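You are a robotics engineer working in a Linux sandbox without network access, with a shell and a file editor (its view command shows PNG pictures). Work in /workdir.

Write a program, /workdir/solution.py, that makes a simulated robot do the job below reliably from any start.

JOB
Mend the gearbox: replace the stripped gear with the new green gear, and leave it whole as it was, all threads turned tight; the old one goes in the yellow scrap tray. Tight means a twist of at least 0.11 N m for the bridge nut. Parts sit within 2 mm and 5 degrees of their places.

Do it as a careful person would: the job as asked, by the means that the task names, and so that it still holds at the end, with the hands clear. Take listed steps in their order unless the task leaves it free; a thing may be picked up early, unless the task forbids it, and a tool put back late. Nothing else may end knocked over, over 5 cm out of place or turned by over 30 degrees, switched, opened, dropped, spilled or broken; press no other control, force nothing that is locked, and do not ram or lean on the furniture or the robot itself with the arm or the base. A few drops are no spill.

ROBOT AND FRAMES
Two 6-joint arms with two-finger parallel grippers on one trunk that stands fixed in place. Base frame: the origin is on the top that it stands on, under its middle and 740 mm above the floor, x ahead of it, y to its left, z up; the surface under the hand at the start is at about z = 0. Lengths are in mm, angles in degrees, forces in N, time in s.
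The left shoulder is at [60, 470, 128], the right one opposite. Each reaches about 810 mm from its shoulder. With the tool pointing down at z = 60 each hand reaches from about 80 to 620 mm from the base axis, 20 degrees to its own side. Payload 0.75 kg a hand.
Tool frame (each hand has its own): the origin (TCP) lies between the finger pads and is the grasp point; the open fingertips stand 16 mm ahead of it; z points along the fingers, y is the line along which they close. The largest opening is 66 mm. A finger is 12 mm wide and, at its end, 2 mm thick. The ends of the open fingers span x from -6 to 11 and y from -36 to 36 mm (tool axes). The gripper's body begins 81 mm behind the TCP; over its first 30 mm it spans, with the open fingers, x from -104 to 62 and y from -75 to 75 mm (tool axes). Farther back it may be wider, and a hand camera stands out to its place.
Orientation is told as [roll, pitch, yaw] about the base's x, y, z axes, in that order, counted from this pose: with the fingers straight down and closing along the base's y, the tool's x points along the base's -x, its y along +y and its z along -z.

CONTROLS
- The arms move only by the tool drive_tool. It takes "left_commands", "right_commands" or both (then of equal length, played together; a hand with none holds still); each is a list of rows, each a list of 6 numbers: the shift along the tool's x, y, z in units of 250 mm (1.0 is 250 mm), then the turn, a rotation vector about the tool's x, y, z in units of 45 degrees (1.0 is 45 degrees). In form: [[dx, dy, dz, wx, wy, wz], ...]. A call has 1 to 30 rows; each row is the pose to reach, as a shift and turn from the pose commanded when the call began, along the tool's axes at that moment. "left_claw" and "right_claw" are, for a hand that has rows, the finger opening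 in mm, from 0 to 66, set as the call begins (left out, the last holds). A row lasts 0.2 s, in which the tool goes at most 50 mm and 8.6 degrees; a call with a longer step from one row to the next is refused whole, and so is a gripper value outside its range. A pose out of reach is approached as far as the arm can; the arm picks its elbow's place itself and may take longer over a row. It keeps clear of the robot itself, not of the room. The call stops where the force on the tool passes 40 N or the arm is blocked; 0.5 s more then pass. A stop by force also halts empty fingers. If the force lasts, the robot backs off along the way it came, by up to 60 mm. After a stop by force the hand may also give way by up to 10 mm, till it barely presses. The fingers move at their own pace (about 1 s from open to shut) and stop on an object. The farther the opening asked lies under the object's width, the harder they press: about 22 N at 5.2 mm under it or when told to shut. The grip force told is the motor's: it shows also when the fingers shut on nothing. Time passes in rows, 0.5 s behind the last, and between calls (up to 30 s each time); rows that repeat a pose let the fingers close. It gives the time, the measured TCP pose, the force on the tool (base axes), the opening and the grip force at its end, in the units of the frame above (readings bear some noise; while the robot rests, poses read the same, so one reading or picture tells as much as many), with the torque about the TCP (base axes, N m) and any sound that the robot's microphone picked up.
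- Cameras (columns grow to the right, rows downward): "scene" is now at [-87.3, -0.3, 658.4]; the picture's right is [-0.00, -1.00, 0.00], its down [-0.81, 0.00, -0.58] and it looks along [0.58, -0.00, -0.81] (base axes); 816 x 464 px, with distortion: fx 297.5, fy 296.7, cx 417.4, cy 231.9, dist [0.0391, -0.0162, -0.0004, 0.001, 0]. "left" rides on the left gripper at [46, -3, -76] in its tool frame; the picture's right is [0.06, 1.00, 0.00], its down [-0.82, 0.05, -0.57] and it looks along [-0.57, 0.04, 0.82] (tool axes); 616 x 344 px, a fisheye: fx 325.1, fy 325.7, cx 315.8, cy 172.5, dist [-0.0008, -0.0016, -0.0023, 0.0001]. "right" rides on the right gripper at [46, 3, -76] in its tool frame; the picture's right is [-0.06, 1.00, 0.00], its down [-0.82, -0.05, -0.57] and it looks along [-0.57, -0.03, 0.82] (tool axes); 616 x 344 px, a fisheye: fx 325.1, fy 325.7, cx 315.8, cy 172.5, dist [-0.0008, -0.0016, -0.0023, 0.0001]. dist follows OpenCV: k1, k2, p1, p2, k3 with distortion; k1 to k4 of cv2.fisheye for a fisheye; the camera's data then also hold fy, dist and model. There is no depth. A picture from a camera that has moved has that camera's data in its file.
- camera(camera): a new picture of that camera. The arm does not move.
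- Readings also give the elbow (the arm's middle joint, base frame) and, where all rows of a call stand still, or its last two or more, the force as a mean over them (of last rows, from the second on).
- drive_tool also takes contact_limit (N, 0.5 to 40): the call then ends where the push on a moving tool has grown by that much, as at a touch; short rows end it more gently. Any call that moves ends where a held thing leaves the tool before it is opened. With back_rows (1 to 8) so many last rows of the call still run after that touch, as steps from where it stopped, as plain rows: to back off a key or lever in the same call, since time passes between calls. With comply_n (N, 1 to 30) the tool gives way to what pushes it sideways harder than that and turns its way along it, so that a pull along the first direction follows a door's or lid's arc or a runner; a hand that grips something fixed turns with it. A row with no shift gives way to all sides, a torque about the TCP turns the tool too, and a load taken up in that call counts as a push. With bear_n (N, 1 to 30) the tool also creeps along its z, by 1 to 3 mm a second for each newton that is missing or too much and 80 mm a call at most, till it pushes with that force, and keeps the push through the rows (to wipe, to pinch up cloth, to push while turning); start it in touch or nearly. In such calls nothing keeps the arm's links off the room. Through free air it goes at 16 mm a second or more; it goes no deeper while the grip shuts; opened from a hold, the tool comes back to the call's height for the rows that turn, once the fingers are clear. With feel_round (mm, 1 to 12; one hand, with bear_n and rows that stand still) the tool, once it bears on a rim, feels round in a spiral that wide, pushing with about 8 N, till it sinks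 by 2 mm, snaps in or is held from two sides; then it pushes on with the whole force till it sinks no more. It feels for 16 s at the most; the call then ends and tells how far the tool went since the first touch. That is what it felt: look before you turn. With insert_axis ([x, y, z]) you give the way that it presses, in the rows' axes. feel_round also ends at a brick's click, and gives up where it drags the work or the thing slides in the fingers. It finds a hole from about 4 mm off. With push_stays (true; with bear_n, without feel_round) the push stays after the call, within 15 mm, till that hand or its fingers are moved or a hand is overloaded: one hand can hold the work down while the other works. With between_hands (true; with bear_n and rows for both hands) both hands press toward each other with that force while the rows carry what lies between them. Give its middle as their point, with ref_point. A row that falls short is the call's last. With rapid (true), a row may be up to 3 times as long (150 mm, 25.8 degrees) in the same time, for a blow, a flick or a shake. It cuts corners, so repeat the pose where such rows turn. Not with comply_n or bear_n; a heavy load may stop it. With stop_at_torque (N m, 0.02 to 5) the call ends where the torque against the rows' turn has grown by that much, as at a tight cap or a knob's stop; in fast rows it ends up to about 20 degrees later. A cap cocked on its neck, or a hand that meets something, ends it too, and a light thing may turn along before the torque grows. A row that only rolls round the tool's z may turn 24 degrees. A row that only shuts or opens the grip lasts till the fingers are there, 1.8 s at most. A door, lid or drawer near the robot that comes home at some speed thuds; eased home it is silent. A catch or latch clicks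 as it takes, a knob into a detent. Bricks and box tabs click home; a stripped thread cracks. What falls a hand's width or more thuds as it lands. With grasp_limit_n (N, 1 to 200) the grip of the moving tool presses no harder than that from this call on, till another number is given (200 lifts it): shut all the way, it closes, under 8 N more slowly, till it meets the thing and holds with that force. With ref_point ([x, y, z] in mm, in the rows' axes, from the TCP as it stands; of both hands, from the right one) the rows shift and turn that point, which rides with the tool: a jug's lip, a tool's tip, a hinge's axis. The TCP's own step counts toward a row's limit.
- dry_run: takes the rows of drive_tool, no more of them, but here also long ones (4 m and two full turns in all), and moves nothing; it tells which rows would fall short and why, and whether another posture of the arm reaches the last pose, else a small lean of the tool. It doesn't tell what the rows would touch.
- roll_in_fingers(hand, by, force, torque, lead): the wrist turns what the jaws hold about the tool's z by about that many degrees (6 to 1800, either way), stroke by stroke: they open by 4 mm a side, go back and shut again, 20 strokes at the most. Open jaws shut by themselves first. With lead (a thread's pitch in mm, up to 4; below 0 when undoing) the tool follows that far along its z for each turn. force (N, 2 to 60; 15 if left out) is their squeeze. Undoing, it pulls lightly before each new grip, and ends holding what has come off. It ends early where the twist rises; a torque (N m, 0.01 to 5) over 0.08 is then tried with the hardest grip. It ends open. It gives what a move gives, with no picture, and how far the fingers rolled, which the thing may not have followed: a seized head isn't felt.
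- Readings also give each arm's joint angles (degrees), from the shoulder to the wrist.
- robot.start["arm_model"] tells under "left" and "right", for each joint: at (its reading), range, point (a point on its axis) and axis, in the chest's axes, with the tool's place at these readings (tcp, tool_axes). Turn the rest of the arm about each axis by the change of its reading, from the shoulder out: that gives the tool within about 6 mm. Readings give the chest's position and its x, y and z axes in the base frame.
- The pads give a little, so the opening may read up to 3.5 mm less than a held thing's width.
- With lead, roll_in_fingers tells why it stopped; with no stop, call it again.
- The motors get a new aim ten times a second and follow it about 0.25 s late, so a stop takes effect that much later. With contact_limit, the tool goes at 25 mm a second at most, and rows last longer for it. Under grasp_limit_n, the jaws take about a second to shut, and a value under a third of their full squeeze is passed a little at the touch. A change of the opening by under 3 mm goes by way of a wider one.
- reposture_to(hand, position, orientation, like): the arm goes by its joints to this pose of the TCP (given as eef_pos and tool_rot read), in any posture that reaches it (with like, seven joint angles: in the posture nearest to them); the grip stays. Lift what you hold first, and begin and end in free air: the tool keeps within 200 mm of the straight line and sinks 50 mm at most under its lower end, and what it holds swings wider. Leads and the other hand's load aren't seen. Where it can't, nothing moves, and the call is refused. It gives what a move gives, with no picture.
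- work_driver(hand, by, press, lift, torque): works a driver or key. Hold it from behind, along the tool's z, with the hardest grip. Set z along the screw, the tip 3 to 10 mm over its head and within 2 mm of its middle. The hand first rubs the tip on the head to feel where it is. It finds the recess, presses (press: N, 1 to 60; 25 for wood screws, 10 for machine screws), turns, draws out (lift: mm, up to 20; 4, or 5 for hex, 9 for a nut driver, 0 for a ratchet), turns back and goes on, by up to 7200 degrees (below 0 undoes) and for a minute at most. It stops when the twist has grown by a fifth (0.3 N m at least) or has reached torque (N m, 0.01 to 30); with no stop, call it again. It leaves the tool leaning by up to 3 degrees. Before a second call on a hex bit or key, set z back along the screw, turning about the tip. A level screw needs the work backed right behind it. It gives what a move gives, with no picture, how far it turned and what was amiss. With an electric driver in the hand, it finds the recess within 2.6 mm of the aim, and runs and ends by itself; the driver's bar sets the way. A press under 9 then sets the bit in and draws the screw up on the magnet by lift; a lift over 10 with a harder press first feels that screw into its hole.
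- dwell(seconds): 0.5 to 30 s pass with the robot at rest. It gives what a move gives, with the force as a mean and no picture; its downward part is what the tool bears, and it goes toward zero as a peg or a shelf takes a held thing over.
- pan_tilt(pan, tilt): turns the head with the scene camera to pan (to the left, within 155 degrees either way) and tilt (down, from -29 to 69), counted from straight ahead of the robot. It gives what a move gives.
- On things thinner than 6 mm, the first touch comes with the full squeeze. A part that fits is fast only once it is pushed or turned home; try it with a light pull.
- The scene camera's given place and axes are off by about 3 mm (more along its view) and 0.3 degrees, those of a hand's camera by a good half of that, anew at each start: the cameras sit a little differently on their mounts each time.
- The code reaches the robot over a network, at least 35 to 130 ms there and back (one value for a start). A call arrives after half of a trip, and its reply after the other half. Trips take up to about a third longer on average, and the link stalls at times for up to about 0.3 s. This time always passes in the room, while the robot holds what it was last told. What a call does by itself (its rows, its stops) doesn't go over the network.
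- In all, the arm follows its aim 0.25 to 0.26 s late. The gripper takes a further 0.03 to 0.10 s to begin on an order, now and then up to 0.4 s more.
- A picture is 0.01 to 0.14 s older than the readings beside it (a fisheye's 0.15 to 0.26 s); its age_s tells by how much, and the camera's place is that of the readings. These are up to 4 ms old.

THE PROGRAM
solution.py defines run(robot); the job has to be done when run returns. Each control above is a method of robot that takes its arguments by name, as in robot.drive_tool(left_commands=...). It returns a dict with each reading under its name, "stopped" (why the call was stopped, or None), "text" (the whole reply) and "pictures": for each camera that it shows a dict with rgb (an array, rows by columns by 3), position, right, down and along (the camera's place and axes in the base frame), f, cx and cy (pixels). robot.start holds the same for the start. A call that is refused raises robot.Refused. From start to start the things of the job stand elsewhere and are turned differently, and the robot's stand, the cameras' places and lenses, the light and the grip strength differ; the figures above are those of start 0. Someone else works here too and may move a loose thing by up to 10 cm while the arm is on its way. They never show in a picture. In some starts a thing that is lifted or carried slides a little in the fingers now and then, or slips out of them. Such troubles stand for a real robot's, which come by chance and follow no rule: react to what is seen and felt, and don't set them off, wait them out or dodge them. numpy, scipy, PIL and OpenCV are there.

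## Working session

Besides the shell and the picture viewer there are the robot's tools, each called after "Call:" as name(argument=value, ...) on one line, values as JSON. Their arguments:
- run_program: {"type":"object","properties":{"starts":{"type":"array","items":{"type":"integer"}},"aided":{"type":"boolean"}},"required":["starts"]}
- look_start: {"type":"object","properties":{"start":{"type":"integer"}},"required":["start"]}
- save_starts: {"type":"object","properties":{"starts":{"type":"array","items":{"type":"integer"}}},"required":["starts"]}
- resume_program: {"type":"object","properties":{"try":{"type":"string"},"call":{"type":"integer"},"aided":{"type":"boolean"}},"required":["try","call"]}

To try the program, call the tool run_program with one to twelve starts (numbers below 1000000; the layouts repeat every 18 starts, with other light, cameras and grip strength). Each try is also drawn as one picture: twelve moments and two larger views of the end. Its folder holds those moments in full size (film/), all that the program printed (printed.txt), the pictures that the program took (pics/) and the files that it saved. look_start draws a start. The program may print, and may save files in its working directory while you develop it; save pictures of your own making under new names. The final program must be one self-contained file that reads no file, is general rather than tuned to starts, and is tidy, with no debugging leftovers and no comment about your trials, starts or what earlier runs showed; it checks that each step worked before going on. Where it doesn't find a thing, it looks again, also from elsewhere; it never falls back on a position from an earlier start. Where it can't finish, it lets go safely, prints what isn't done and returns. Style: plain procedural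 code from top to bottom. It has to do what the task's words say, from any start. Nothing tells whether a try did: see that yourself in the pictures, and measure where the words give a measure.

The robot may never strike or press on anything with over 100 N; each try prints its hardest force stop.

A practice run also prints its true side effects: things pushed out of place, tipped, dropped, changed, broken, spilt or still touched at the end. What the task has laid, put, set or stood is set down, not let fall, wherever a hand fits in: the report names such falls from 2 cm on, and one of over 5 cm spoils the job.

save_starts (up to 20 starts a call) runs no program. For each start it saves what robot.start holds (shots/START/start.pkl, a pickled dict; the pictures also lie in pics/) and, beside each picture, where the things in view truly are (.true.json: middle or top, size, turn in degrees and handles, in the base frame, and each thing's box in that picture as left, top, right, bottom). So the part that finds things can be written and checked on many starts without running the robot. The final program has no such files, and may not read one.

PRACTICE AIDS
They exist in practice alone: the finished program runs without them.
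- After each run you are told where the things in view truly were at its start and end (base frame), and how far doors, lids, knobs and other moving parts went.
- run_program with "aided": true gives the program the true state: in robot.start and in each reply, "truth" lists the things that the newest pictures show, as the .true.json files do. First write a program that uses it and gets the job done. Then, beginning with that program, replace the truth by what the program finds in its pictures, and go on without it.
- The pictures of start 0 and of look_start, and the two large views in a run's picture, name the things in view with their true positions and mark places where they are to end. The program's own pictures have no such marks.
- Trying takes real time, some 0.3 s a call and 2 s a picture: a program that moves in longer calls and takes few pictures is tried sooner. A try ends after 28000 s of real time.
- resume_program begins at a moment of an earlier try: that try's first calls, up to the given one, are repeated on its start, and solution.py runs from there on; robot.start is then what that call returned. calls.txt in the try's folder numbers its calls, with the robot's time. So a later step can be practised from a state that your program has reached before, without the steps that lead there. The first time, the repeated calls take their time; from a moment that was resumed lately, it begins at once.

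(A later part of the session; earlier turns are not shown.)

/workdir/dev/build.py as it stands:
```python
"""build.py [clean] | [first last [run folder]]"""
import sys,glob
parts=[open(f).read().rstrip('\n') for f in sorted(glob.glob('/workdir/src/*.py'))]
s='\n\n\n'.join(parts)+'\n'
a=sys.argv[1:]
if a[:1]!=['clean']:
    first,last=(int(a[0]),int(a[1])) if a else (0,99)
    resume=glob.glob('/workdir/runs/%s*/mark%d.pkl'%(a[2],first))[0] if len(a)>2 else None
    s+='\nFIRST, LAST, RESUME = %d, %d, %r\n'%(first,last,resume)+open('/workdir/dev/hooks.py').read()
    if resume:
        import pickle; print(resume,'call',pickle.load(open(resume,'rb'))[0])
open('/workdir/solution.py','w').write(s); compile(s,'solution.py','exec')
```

```bash
cd /workdir && cat src/e_look.py src/c_vision.py
```

```text
# ---------------------------------------------------------------- what is where

AROUND = (-220, 184, -420, 420)  # where things may lie, in the gearbox's frame


def gearbox(without=None):
    fitted = [moved(PARTS[name].shape, S.at[name][:3, 3], 'gear' not in name) for name in S.fitted if name != without]
    return sum(fitted, FRAME + FIXTURES)


def things(hand=None, without=None):
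    """Shapes and poses of the gearbox, the loose things and the other hand, if it steadies the frame."""
    loose = [(PARTS[name].shape, M) for name, M in S.at.items() if name != without and name not in S.fitted]
    hands = [(STEADYING, facing(OTHER[h])) for h, a in S.arm.items() if a.steadying and h != hand]
    return [(gearbox(without), np.eye(4))] + loose + hands


def facing(hand):
    """The half turn that makes the right hand's way with a thing the left hand's."""
    return pose(R=turn([0, 0, 180 * (hand == 'left')]))


def eye(hand):
    return tool(hand) @ S.arm[hand].mount if hand else S.scene_eye


def in_sight(hand, without=None):
    """The gearbox, the other things, the board and what the hand holds, in the frame of its camera (or the scene's)."""
    held = S.arm[hand].held if hand else None
    mine = [(HANGING[held], carried(hand))] if held not in (None, without) else []
    return [(shape, inv(eye(hand)) @ M) for shape, M in things(hand, without) + [(BOARD, np.eye(4))] + mine]


def photograph(hand):
    a, c = S.arm[hand], S.robot.camera(camera=hand)['pictures'][hand]
    a.read = camera_pose(c) @ inv(a.told_mount)
    c['hidden'] = finger_mask(c, a.mount, width(hand))
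    a.gain = board_gain(c, in_sight(hand), a.gain)
    develop(c, a.gain)
    return c


def sight(hand, c):
    """Correct the arm's readings by where its camera sees the gearbox; tells whether it does."""
    a, (box, *others) = S.arm[hand], in_sight(hand)
    doubt, pivot = min(6, *doubts(a, a.read)) if a.sightings else 12, tool(hand)[:3, 3]
    for doubt in (doubt, doubt + 6):
        slack, fits = np.repeat([doubt, doubt / 3], 3), []
        for yaw in (0, -4, 4) if doubt > 7 else (0,):
            fit = track(c, box[0], [nudged(box[1], np.array([0, 0, 0, 0, 0, yaw]), pivot)], others, slack,
                        int(min(80, 7 * doubt - 8)) if doubt > 2 else 0, pivot)
            fits.append(track(c, box[0], fit[:1], others, slack, 0, pivot) if doubt > 2 and fit[1] < .7 else fit)
        M, share, count = max(fits, key=lambda f: f[1] * f[2])
        if share > .44 and count > 35:
            a.error = gap(a.read, S.box @ inv(M) @ inv(a.mount))
            a.sightings.append((a.read, a.error))
            return True
    return False


def inspect(hand, c):
    """See how the held part sits in the fingers; it may have slid down in them."""
    a = S.arm[hand]
    others, slack = in_sight(hand, a.held), (1.5, 1.5, 5, 4, 1, 1 if a.held == 'bridge' else 5)
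    most = 12
    for slid, search in ((0, 0), (4, 0), (8, 0), (0, 25)):
        guess = inv(a.mount) @ a.grip @ pose((0, 0, -slid))
        M, share, count = track(c, HANGING[a.held], [guess], others, slack, search, a.way.grasp[:3, 3])
        if share > .45 and count > most:
            best, most = a.mount @ M, count * 1.1
    if most > 12:
        a.grip = best


def watch(hand):
    """Look at what the hand holds and at the gearbox, unless the bridge, held or half on, would mislead."""
    a, c = S.arm[hand], photograph(hand)
    if a.held:
        inspect(hand, c)
    if a.held == 'bridge' or 'bridge' in S.fitted and S.at['bridge'][2, 3] > PILLAR_TOP:
        return
    if not sight(hand, c):
        a.sightings.clear()
        raise Setback('the %s hand does not see the gearbox' % hand)


def get_bearings(hand):
    """Where the hand's error is not known, look at the whole gearbox from well above its end."""
    if not S.arm[hand].sightings:
        travel(hand, facing(hand) @ pose((0, -90, 170), pointing(0, 0, 90)), 66)
        watch(hand)


def rise(hand, c, piece, beside, place):
    """How far a piece of the bridge stands above its place, as seen from above; beside it is the rest of the bridge."""
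    guesses = [inv(eye(hand)) @ raised(place, z) for z in (0, 4, 8, 13)]
    others = in_sight(hand, 'bridge') + [(beside, guesses[0])]
    M, _, count = max((track(c, piece, [G], others, (.7, .7, 5, .3, .3, .3)) for G in guesses), key=lambda f: f[2])
    if count < 12:
        raise Setback('the bridge does not show clearly')
    return (eye(hand) @ M)[2, 3] - place[2, 3]


def end_rise():
    """How far the bridge's left end stands above its pillar, as seen face on by the hand that steadies the frame."""
    c, grid = photograph('left'), np.mgrid[-9:10, 102:103, 76:106:.5].transpose(1, 2, 3, 0)[:, 0]
    redness = sample(c['tone'], project(c, apply(inv(eye('left')), grid)))[..., 1].mean(0)
    return grid[0, np.convolve(redness, np.ones(8), 'valid').argmax(), 2] - PILLAR_TOP


def locate(hand, c, name, guesses, search):
    """Fit a thing to the picture near each of the guesses and keep the best fit; tells whether it is there."""
    part, others, most = PARTS[name], in_sight(hand, name), 24
    for G in guesses:
        turned = [inv(eye(hand)) @ spun(G, phase) for phase in part.phases]
        M, share, count = track(c, part.shape, turned, others, (15, 15, 2.5, 1.5, 1.5, 10), search)
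        if share > .45 and count > most:
            S.at[name], most = eye(hand) @ M, count
            S.lost.discard(name)
    return most > 24


def candidates(hand, c, name):
    """Poses for a thing on the patches of its colour that no other thing accounts for, the likeliest first."""
    part, z = PARTS[name], BOARD_TOP + PARTS[name].middle
    found = []
    for points in patches(c, eye(hand), part.colour, z, AROUND):
        middle, yaw = box_round(points)
        misfit = abs(np.log(4 * len(points) / part.area))
        if misfit < 1.4 and clearance(np.array([[*middle, BOARD_TOP + 5]]), things(hand, name)) > 0:
            found.append((misfit, pose((*middle, BOARD_TOP), turn([0, 0, yaw])) @ part.lying))
    return [M for _, M in sorted(found, key=lambda f: f[0])[:3]]


def spot(hand, c, name):
    """Find a thing in a hand's picture, where it should be or anywhere else."""
    return (name not in S.lost and locate(hand, c, name, [S.at[name]], 35)
            or locate(hand, c, name, [S.at[name]] + candidates(hand, c, name), 25))


def on_yellow(hand, c, M):
    """Whether the tray's yellow shows all round a gear that lies at M, but not on it."""
    shades = []
    for radius, z in ((36, 0), (15, 16)):
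        uv = project(c, apply(inv(eye(hand)) @ M, np.insert(ring(radius), 2, z, 1)))
        shades.append(sample(c['tone'], uv[None])[0, in_view(c, uv), 2])
    return all(map(len, shades)) and np.percentile(shades[0], 25) > np.median(shades[1]) + .15


def survey(c):
    """Find the gearbox, by its red bridge, in a picture of the scene, and the tray and the new gear if they show."""
    develop(c)
    camera, shape, best = camera_pose(c), gearbox() + BOARD, (0, None, 1.)
    reds = patches(c, camera, 'red', PILLAR_TOP + 4, (120, 560, -350, 350))
    for patch in sorted(reds, key=len)[-4:]:
        in_line = [p for p in reds if (np.abs(p.mean(0) - patch.mean(0))[:2] < [25, 150]).all()]
        middle, yaw = box_round(np.vstack(in_line))
        guess = inv(camera) @ pose((*middle, 0), turn([0, 0, yaw]))
        gain = board_gain(c, [(shape, guess)], 1.)
        develop(c, gain)
        M, share, count = track(c, shape, [guess], [], (20, 20, 3, .4, .4, 5), 8)
        if share > .5 and share * count > best[0]:
            best = share * count, M, gain
    score, M, S.scene_gain = best
    if score < 60:
        return False
    S.box, S.scene_eye = pose((*(camera @ M)[:2, 3], 0), turn(rotvec((camera @ M)[:3, :3]) * [0, 0, 1])), inv(M)
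    develop(c, S.scene_gain)
    for name in ('tray', 'new gear'):
        found = candidates(None, c, name)
        if found:
            S.at[name] = found[0]
        else:
            lose(name, pose())
    return True


def scene():
    c = S.robot.camera(camera='scene')['pictures']['scene']
    develop(c, S.scene_gain)
    return c


def viewpoint(hand, x, y):
    """A pose from which the hand's camera looks down on a place from well above it."""
    shoulder = apply(inv(S.box), S.arm[hand].points[0])
    yaw = np.degrees(np.arctan2(y - shoulder[1], x - shoulder[0]))
    R = pointing(0, 0, yaw)
    return pose(np.array([x, y, 165]) + 105 * R[:, 0], R)


def search(hand, name):
    """Look for a thing that is not where it was: from above its old place, from the head, then all over the board."""
    x, y = S.at[name][:2, 3]
    rest(OTHER[hand])
    travel(hand, viewpoint(hand, x, y), 66)
    if spot(hand, photograph(hand), name):
        return
    rest(hand)
    places = [M[:2, 3] for M in candidates(None, scene(), name)]
    grid = [(u, v) for u in (-100, 90) for v in (-240, -80, 80, 240)]
    for u, v in places + sorted(grid, key=lambda p: np.hypot(p[0] - x, p[1] - y)):
        h = hand if posture(hand, viewpoint(hand, u, v))[1] else OTHER[hand]
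        rest(OTHER[h])
        travel(h, viewpoint(h, u, v), 66)
        if spot(h, photograph(h), name):
            return rest(OTHER[hand])
    raise Setback('the %s is nowhere to be seen' % name)
# ---------------------------------------------------------------- pictures

MIX = np.array([[1 / 3, 1 / 3, 1 / 3], [1, -1, 0], [.5, .5, -1]], np.float32)
SPREAD = np.array([.55, .16, .22], np.float32)


def tone(rgb):
    """Brightness, red over green and yellow over blue, all on a log scale."""
    return np.log(np.maximum(np.asarray(rgb, np.float32), 0) + 12) @ MIX.T


TONES = tone(list(PALETTE.values()))


def likeness(tones, colour):
    return 1 / (1 + (((tones - TONES[colour]) / SPREAD) ** 2).sum(-1) / 3)


def camera_pose(c):
    return pose(c['position'], from_axes([c['right'], c['down'], c['along']]))


def project(c, P):
    k = c['dist']
    x, y, z = P[..., 0], P[..., 1], P[..., 2]
    if c['model'] == 'fisheye':
        r = np.hypot(x, y) + 1e-9
        a = np.arctan2(r, z)
        q = np.minimum(a, 1.4) ** 2
        s = a * (1 + q * (k[0] + q * (k[1] + q * (k[2] + q * k[3])))) / r
        x, y = x * s, y * s
    else:
        x, y = x / np.maximum(z, 1e-3), y / np.maximum(z, 1e-3)
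        q = np.minimum(x * x + y * y, 3.)
        s = 1 + q * (k[0] + q * (k[1] + q * k[4]))
        x, y = x * s + 2 * k[2] * x * y + k[3] * (q + 2 * x * x), y * s + k[2] * (q + 2 * y * y) + 2 * k[3] * x * y
    return np.stack([c['cx'] + c['f'] * x, c['cy'] + c['fy'] * y], -1)


def rays(c, uv):
    m = (uv - [c['cx'], c['cy']]) / [c['f'], c['fy']]
    for _ in range(5):
        a = norm(m, axis=-1, keepdims=True) + 1e-9
        d = np.c_[m / a * np.sin(a), np.cos(a)] if c['model'] == 'fisheye' else np.c_[m, np.ones(len(m))]
        m = m + (uv - project(c, d)) / [c['f'], c['fy']]
    return d / norm(d, axis=-1, keepdims=True)


def sample(image, uv):
    u, v = np.moveaxis(uv, -1, 0).astype(np.float32)
    return cv2.remap(image, u, v, cv2.INTER_CUBIC, borderMode=cv2.BORDER_REPLICATE)


def in_view(c, uv):
    h, w = c['hidden'].shape
    u, v = np.moveaxis(uv, -1, 0)
    inside = (u > 4) & (u < w - 5) & (v > 4) & (v < h - 5)
    return inside & ~c['hidden'][v.clip(0, h - 1).astype(int), u.clip(0, w - 1).astype(int)]


def develop(c, gain=1.):
    c['soft'] = cv2.GaussianBlur(c['rgb'].astype(np.float32), (0, 0), .7) * np.float32(gain)
    c['tone'] = tone(c['soft'])
    c['maps'] = {}
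    c.setdefault('hidden', np.zeros(c['rgb'].shape[:2], bool))


def board_gain(c, things, gain):
    """The gains that give the lit part of the board its known colour; the given ones if little of the board shows."""
    h, w = c['hidden'].shape
    uv = np.mgrid[8:w:16, 8:h:16].reshape(2, -1).T
    uv = uv[in_view(c, uv)]
    uv = uv[cast(things, rays(c, uv))[1] == COLOURS.index('board')]
    if len(uv) < 30:
        return gain
    rgb = c['rgb'][uv[:, 1], uv[:, 0]].astype(float)
    return np.array(PALETTE['board']) / np.median(rgb[rgb.sum(1) >= np.median(rgb.sum(1))], axis=0).clip(20)


def finger_mask(c, mount, width):
    mask = np.zeros(c['rgb'].shape[:2], np.uint8)
    rim = np.vstack([[[25, 150, -47], [25, 15, -47], [21, 26, -42]], FINGER[1:], [[-29, 8, -58], [-29, 150, -58]]])
    rim = np.vstack([np.linspace(a, b, 8) for a, b in zip(rim, np.roll(rim, -1, 0))])
    for side in (1, -1):
        uv = project(c, apply(inv(mount), (rim + [0, width / 2, 0]) * [1, side, 1]))
        cv2.fillPoly(mask, [np.rint(uv).astype(np.int32)], 1)
    return cv2.dilate(mask, np.ones((9, 9))) > 0


def cast(things, D):
    """Depth, colour and prism number of what each ray meets. Things are (shape, pose in the camera's frame)."""
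    depth, colour, owner = np.full(len(D), 1e9), np.full(len(D), -1), np.full(len(D), -1)
    number = -1
    for shape, M in things:
        o, d = inv(M)[:3, 3], D @ M[:3, :3]
        dz = np.where(np.abs(d[:, 2]) < 1e-6, 1e-6, d[:, 2])
        for p in shape:
            number += 1
            t = (p.z - o[2]) / dz[:, None]
            enter, leave = np.maximum(t.min(1), 0), t.max(1)
            A, B = o[:2] + d[:, :2] * enter[:, None], o[:2] + d[:, :2] * leave[:, None]
            i = np.flatnonzero((leave > 0) & (enter < depth)
                               & (np.minimum(A, B) < p.hi).all(1) & (np.maximum(A, B) > p.lo).all(1))
            w, across = p.corner - o[:2], cross(d[i, None, :2], p.ahead) + 1e-12
            t, s = cross(w, p.ahead) / across, cross(w, d[i, None, :2]) / across
            met = (s >= 0) & (s < 1) & (t > enter[i, None])
            hit = np.where(met.sum(1) % 2 == 1, enter[i], np.where(met, t, 1e9).min(1))
            ok = (hit <= leave[i]) & (hit < depth[i])
            depth[i[ok]], colour[i[ok]], owner[i[ok]] = hit[ok], p.colour, number
    return depth, colour, owner


def outline(shape, M, step=2.):
    """Points on the rims and upright contours of a shape, with their directions and prism numbers."""
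    o = inv(M)[:2, 3]
    rows = []
    for number, p in enumerate(shape):
        if p.sharp:
            xy, direction = rim_points(p, step)
            rows += [np.c_[xy, np.full(len(xy), z), direction, np.tile([0, number], (len(xy), 1))]
                     for z in p.z[int(p.z[1] - p.z[0] < 1):]]
            xy = p.corner[cross(p.corner - o, p.ahead) * cross(p.corner - o, p.behind) < 0]
            rows += [np.c_[xy, np.tile([z, 0, 0, 1, number], (len(xy), 1))]
                     for z in np.arange(p.z[0] + 1, p.z[1], step)]
    rows = np.vstack(rows)
    return rows[:, :3], rows[:, 3:6], rows[:, 6]


def drawn(c, M, P, D):
    """Where edge points fall in the picture, and the edges' normals there."""
    uv = project(c, apply(M, P))
    t = project(c, apply(M, P + .1 * D)) - uv
    return uv, np.c_[-t[:, 1], t[:, 0]] / (norm(t, axis=1, keepdims=True) + 1e-9)


def visible(c, shape, M, others):
    """The edge points that should show between two known colours, with their directions and those colours."""
    P, D, number = outline(shape, M)
    uv, n = drawn(c, M, P, D)
    ok = in_view(c, uv) & (apply(M, P)[:, 2] > 10)
    P, D, number, uv, n = P[ok], D[ok], number[ok], uv[ok], n[ok]
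    beside = (uv + np.array([-2.5, -.3, .3, 2.5])[:, None, None] * n).reshape(-1, 2)
    depth, colour, owner = (a.reshape(4, -1) for a in cast([(shape, M)] + others, rays(c, beside)))
    own = ((owner[1:3] == number) & (np.abs(depth[1:3] - norm(apply(M, P), axis=1)) < 3)).any(0)
    ok = own & (colour[1] != colour[2]) & (colour[0] == colour[1]) & (colour[2] == colour[3]) & (colour.min(0) >= 0)
    return P[ok], D[ok], colour[1, ok], colour[2, ok]


def halfway(profiles, j):
    """Where, in half pixels from j, each profile is halfway through its step."""
    window = profiles[np.arange(len(j))[:, None], j[:, None] + np.arange(-4, 5)]
    step = window[:, -1:] - window[:, :1]
    done = ((window - window[:, :1]) * step).sum(-1) / ((step * step).sum(-1) + 1e-6)
    return 4.5 - done.clip(0, 1).sum(1)


def find_edges(c, uv, n, A, B, reach):
    """Along each normal, the offset of the best step from colour A to colour B, and how much it counts."""
    s = np.arange(-reach - 3, reach + 3.1, .5)
    rgb = sample(c['soft'], uv[:, None] + s[:, None] * n[:, None])
    t = tone(rgb)
    way = (TONES[B] - TONES[A]) / SPREAD ** 2
    way /= norm(way * SPREAD, axis=1, keepdims=True)
    g = ((t[:, 2:] - t[:, :-2]) * way[:, None]).sum(-1)[:, 4:-4]
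    peak = (g[:, 1:-1] >= g[:, :-2]) & (g[:, 1:-1] > g[:, 2:])
    score = peak * g[:, 1:-1].clip(0, .6) * likeness(t[:, 2:-10], A[:, None]) * likeness(t[:, 10:-2], B[:, None])
    score /= 1 + (s[6:-6] / reach) ** 2
    j, best = score.argmax(1) + 6, score.max(1)
    return s[j] + halfway(rgb, j) / 2, (best / .12).clip(0, 1) * (best > .02)


def nudged(M, x, pivot):
    R = turn(x[3:])
    return M @ pose(pivot + x[:3] - R @ pivot, R)


def align(c, M, M0, P, uv, n, offset, weight, reach, slack, pivot):
    """Move M so that its edge points meet the found edges, staying within about slack of M0."""
    D = inv(M0) @ M
    moved = np.r_[apply(D, pivot) - pivot, rotvec(D[:3, :3])]
    J = np.stack([((project(c, apply(nudged(M, e, pivot), P)) - uv) * n).sum(1) * 100 for e in np.eye(6) / 100], 1)
    hold, x = 1 / np.array(slack, float) ** 2, np.zeros(6)
    for scale in reach * np.array([1, .6, .4, .3, .25]):
        w = weight / (1 + ((offset - J @ x) / scale) ** 2) ** 2 / 4
        x = np.linalg.solve(J.T @ (w[:, None] * J) + np.diag(hold), J.T @ (w * offset) - hold * moved)
    return nudged(M, x, pivot), (np.abs(offset - J @ x) < 1) & (weight > 0)


def slide(c, shape, M, others, reach):
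    """Slide a shape over the picture to where its edges have their colours; gives a score and the pose."""
    P, D, A, B = visible(c, shape, M, others)
    if len(P) < 10:
        return 0, M
    P, D, A, B = (a[::1 + len(P) // 200] for a in (P, D, A, B))
    uv, n = drawn(c, M, P, D)
    maps = c['maps']
    for colour in set(A) | set(B):
        if colour not in maps:
            maps[colour] = np.pad(likeness(c['tone'], colour) * ~c['hidden'], 90)
    total = 0
    for a, b, ka, kb in zip(np.rint(uv - 2 * n).astype(int) + 90, np.rint(uv + 2 * n).astype(int) + 90, A, B):
        a, b = (np.s_[v - reach:v + reach + 1, u - reach:u + reach + 1] for u, v in (a, b))
        total = total + np.maximum(maps[ka][a] * maps[kb][b] - maps[kb][a] * maps[ka][b], 0)
    total = cv2.GaussianBlur(total / (len(P) + 5), (0, 0), 1)
    v, u = np.unravel_index(total.argmax(), total.shape)
    a, b = rays(c, np.median(uv, 0) + [[0, 0], [u - reach, v - reach]])
    return total.max(), pose(R=turn(np.degrees(np.cross(a, b)))) @ M


def track(c, shape, guesses, others, slack, search=0, pivot=np.zeros(3)):
    """Fit a shape to the picture from the best of the guesses; gives its pose, and the share and count of edges met."""
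    M0 = M = guesses[0]
    if search:
        _, M, M0 = max((slide(c, shape, G, others, search) + (G,) for G in guesses), key=lambda found: found[0])
    for i, reach in enumerate((8, 6, 4, 3, 2)):
        if i % 2 == 0:
            P, D, A, B = visible(c, shape, M, others)
        if len(P) < 10:
            return M0, 0, 0
        uv, n = drawn(c, M, P, D)
        offset, weight = find_edges(c, uv, n, A, B, reach)
        M, met = align(c, M, M0, P, uv, n, offset, weight, reach, slack, pivot)
    return M, met.mean(), met.sum()


def fit_mount(c, mount, width):
    """The hand camera's pose in the tool's frame, from the dark fingers' edges in its picture."""
    P, D = [], []
    spans = np.linspace(.35, .95, 12), np.linspace(.2, .8, 5), np.linspace(.04, .9, 20)
    for side in (1, -1):
        corners = (FINGER + [0, width / 2, 0]) * [1, side, 1]
        for a, b, t in zip(corners, corners[1:], spans):
            P.append(a + t[:, None] * (b - a))
            D.append(np.tile(side * (b - a) / norm(b - a), (len(t), 1)))
    P, D, M = np.vstack(P), np.vstack(D), inv(mount)
    grey = c['soft'].mean(-1)
    for reach in (25, 18, 12, 8, 5, 3, 3):
        uv, n = drawn(c, M, P, D)
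        s = np.arange(-reach - 3, reach + 3.1, .5)
        profiles = sample(grey, uv[:, None] + s[:, None] * n[:, None]).clip(0)
        rise = np.log((profiles[:, 2:] + 12) / (profiles[:, :-2] + 12))[:, 5:-5]
        j = rise.argmax(1) + 6
        M, met = align(c, M, inv(mount), P, uv, n, s[j] + halfway(profiles[..., None], j) / 2, 4. * (rise.max(1) > .12),
                       reach * .6, (1.5, 1.5, 1.5, .1, .1, .1), mount[:3, 3])
    return inv(M) if met.mean() > .6 else mount


def patches(c, eye, colour, z, area):
    """The patches of a colour in a view from above of the plane at height z, each as an array of its points."""
    step = 2.
    grid = np.mgrid[area[0]:area[1]:step, area[2]:area[3]:step, z:z + 1].transpose(1, 2, 3, 0)[:, :, 0]
    uv = project(c, apply(inv(eye), grid))
    tones = sample(c['tone'], uv)
    alike = np.stack([likeness(tones, k) for k in range(len(COLOURS))])
    mine = alike[COLOURS.index(colour)]
    mask = in_view(c, uv) & (mine > .35) & (mine > .9 * alike.max(0))
    mask = cv2.morphologyEx(mask.astype(np.uint8), cv2.MORPH_OPEN, np.ones((2, 2)), anchor=(0, 0))
    count, labels = cv2.connectedComponents(cv2.dilate(mask, np.ones((5, 5))))
    found = [grid[(labels == k) & (mask > 0)] for k in range(1, count)]
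    return [points for points in found if len(points) > 12]


def box_round(points):
    """The middle of the least rectangle round some points, and the turn that takes y to its long side."""
    middle, (a, b), angle = cv2.minAreaRect(points[:, :2].astype(np.float32))
    return np.array(middle), (angle + (90 if a > b else 0) + 90) % 180 - 90
```

```bash
cd /workdir && cp -r src src_038 && python3 dev/build.py && cat dev/hooks.py && cat dev/gw.sh dev/tn.sh
```

```text
# ================================================================ DEBUG
import os, pickle, traceback, builtins
np.set_printoptions(precision=1, suppress=True, linewidth=220)
D = SimpleNamespace(calls=0, depth=0, log=None, pics=[], moves=[], truth={})
def note(*a):
    if D.log is None: D.log = open('trace.txt', 'w')
    print('%4d %4.0fs' % (D.calls, S.now.get('time_s', 0) if hasattr(S, 'now') else 0), ' ' * D.depth, *a, file=D.log); D.log.flush()
def short(M): return '%s%s' % (M[:3, 3].round(1) + 0, (rotvec(M[:3, :3]).round(1) + 0))
def rpy(M):
    R = M[:3, :3] @ np.diag([-1., 1, -1]); yaw = np.degrees(np.arctan2(R[1, 0], R[0, 0])); z = -M[:3, 2]
    return '%s tilt%s yaw %.1f' % (M[:3, 3].round(1) + 0, np.degrees(np.arcsin(z[:2])).round(1) + 0, yaw)
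class Wrapped:
    def __init__(s, r): s.r = r; s.Refused = r.Refused; s.start = r.start
    def __getattr__(s, n):
        def f(**k):
            D.calls += 1
            r = getattr(s.r, n)(**k)
            if n == 'camera':
                r['pictures'][k['camera']]['call'] = D.calls
                t = [x for x in r.get('truth', []) if 'size' in x and 'centre' in x]
                for x in t:
                    if x['name'] == 'gearbox frame' and 'box' not in D.truth: D.truth['box'] = np.array(x['centre']) * [1, 1, 0]
                now = [(x['name'], (np.array(x['centre']) - D.truth.get('box', 0)).round().astype(int).tolist(), x['yaw'], x['tilt']) for x in t]
                new = [x for x in now if x not in D.truth.setdefault(x[0], [])[-2 if 'nut' in x[0] else -1:]]
                for x in new: D.truth[x[0]].append(x)
                if new: note('TRUE', '; '.join('%s %s y%.0f t%.0f' % x for x in new))
            elif r.get('stopped') or 'sound' in r.get('text', '') or 'heard' in r.get('text', ''):
                note('REPLY', [l for l in r['text'].split('\n') if not l.startswith(('left', 'right', 'chest', 'head', 'time'))])
            return r
        return f
def state(hand):
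    n = S.now; a = S.arm[hand]
    return '%s F%s Mz %.2f w %.1f' % (rpy(tool(hand)), np.array(n[hand + '_ft_force']), n[hand + '_moment'][2], width(hand)) + (' held %s' % short(carried(hand)) if a.held else '')
def traced(name, after=None, enter=False):
    f = globals()[name]
    def g(*a, **k):
        words = [x if isinstance(x, str) else round(float(x), 1) for x in a if isinstance(x, (str, int, float))]
        if enter: note('>', name, *words)
        D.depth += 1
        try: r = f(*a, **k)
        finally: D.depth -= 1
        if after: note(name, *words, '->', after(r, *a))
        return r
    globals()[name] = g
for n in "steady pick set_down search unscrew take_on_seat look_on_seat twist_pulley rock feel_in guide_white_gear come_over clear_away".split(): traced(n, enter=True)
for n in 'travel settle fingers take let_go lower stroke'.split(): traced(n, lambda r, h, *a: ('' if r is None else str(r)[:5] + ' ') + state(h))
traced('on_yellow', lambda r, *a: r)
traced('rise', lambda r, *a: '%.1f %s' % (r, D.last))
traced('end_rise', lambda r: r)
traced('sight', lambda r, h, c: '%s %s err %s' % (r, D.last, S.arm[h].error + 0))
traced('inspect', lambda r, h, c: '%s off %s' % (D.last, gap(np.eye(4), inv(S.arm[h].grip) @ inv(S.arm[h].way.grasp)) + 0))
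traced('locate', lambda r, h, c, n, *a: '%s %s %s' % (r, D.last, short(S.at[n]) if n in S.at else ''))
_move = move
def move(hand, goal, *a, **k):
    A = S.arm[hand]; row = dict(hand=hand, q0=angles(hand), r0=A.read, aim0=A.aim, sag=A.sag.copy(), goal=as_read(hand, goal), touch=k.get('touch'), held=A.held, call=D.calls + 1, t=S.now['time_s'])
    _move(hand, goal, *a, **k)
    D.moves.append(dict(row, q1=angles(hand), r1=A.read, aim1=A.aim, F=S.now[hand + '_ft_force'], Mo=S.now[hand + '_moment']))
    if k.get('touch'): note('touch', state(hand))
_spin = spin
def spin(hand, angle, *a, **k):
    r = _spin(hand, angle, *a, **k)
    if abs(angle) < 20: note('spin', angle, state(hand))
    return r
_track = track
def track(c, shape, guesses, others, slack, search=0, pivot=np.zeros(3)):
    r = _track(c, shape, guesses, others, slack, search, pivot)
    key = (c.get('call', 0), len(shape), shape[0].colour)
    D.last = (D.last + ' ' if getattr(D, 'key', None) == key else '') + '%.2f/%d' % r[1:]; D.key = key
    D.pics.append(dict(call=c.get('call', 0), c={k: v for k, v in c.items() if k not in ('soft', 'tone', 'maps', 'rgb', 'hidden')}, hidden=np.packbits(c['hidden']), gain=c['soft'].mean((0, 1)) / c['rgb'].mean((0, 1)),
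                       shape=shape, guesses=guesses, others=others, slack=slack, search=search, pivot=pivot, result=r))
    return r
def mark(i):
    d = {k: v for k, v in vars(S).items() if k != 'robot'}
    d['now'] = {k: v for k, v in d['now'].items() if k != 'pictures'}
    hear(S.robot.dwell(seconds=.5))
    pickle.dump((D.calls, d, D.truth), open('mark%d.pkl' % i, 'wb')); note('MARK', i, 'call', D.calls)
def stepped(i, f):
    def g(*name):
        if i < FIRST: return
        if i > LAST: raise SystemExit
        if not getattr(D, 'marked', {}).get(i): mark(i); D.marked = {i: 1}
        note('STEP', i, f.__name__, *name)
        try: return f(*name)
        except Setback as e: note('SETBACK', e); raise
    return g
STEPS = [(w, stepped(i, f), *n) for i, (w, f, *n) in enumerate(STEPS)]
_begin, _run = begin, run
def begin(robot):
    if not RESUME: return _begin(robot)
    D.calls, d, D.truth = pickle.load(open(RESUME, 'rb')); vars(S).update(d); S.robot = robot; hear(robot.start)
def run(robot):
    try: _run(Wrapped(robot))
    except SystemExit: pass
    except Exception: note(traceback.format_exc()); print(traceback.format_exc())
    finally: pickle.dump(D.pics, open('tracks.pkl', 'wb')); pickle.dump((D.moves, S.arm), open('moves.pkl', 'wb'))
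    print('time %.0f calls %d' % (S.now['time_s'], D.calls))
#!/bin/bash
# gw.sh run from to
awk -v a=$2 -v b=$3 '$1>=a && $1<=b' /workdir/runs/$1*/trace.txt | grep -E "${G:-TRUE|rise|REPLY|SETB|settle right 0.8}" | sed -E 's/ +/ /g; s/green gear \[[^;]*;//; s/gearbox frame.*//; s/blue gear[^;]*;//; s/yaw \S+//; s/Mz \S+ w \S+//; s/right //; s/-> \[[^]]*\] tilt\[[^]]*\]//; s/ y-?[0-9]+ / /g; s/bearing //; s/output //; s/^ ([0-9]+) [0-9]+s/\1/' | cut -c1-${W:-130}
#!/bin/bash
# tn.sh run from to : compact trace
awk -v a=$2 -v b=$3 '$1>=a && $1<=b' /workdir/runs/$1/trace.txt | grep -v -E "^ *[0-9]+ +[0-9]+s +(${X:-settle|fingers|touch.*held|> steady|> bring_near|MARK})" | sed -E 's/ +/ /g; s/\[ /[/g; s/Mz [-0-9.]+ //; s/^ //; s/ [0-9]+s / /; s/ tilt\[[-0-9. ]+\]//; s/(blue|white) gear[^;]*;?//g; s/(output pulley|gearbox frame|cream project board|gearbox leaflet|motor pinion)[^;]*;?//g' | cut -c1-${W:-170}
```

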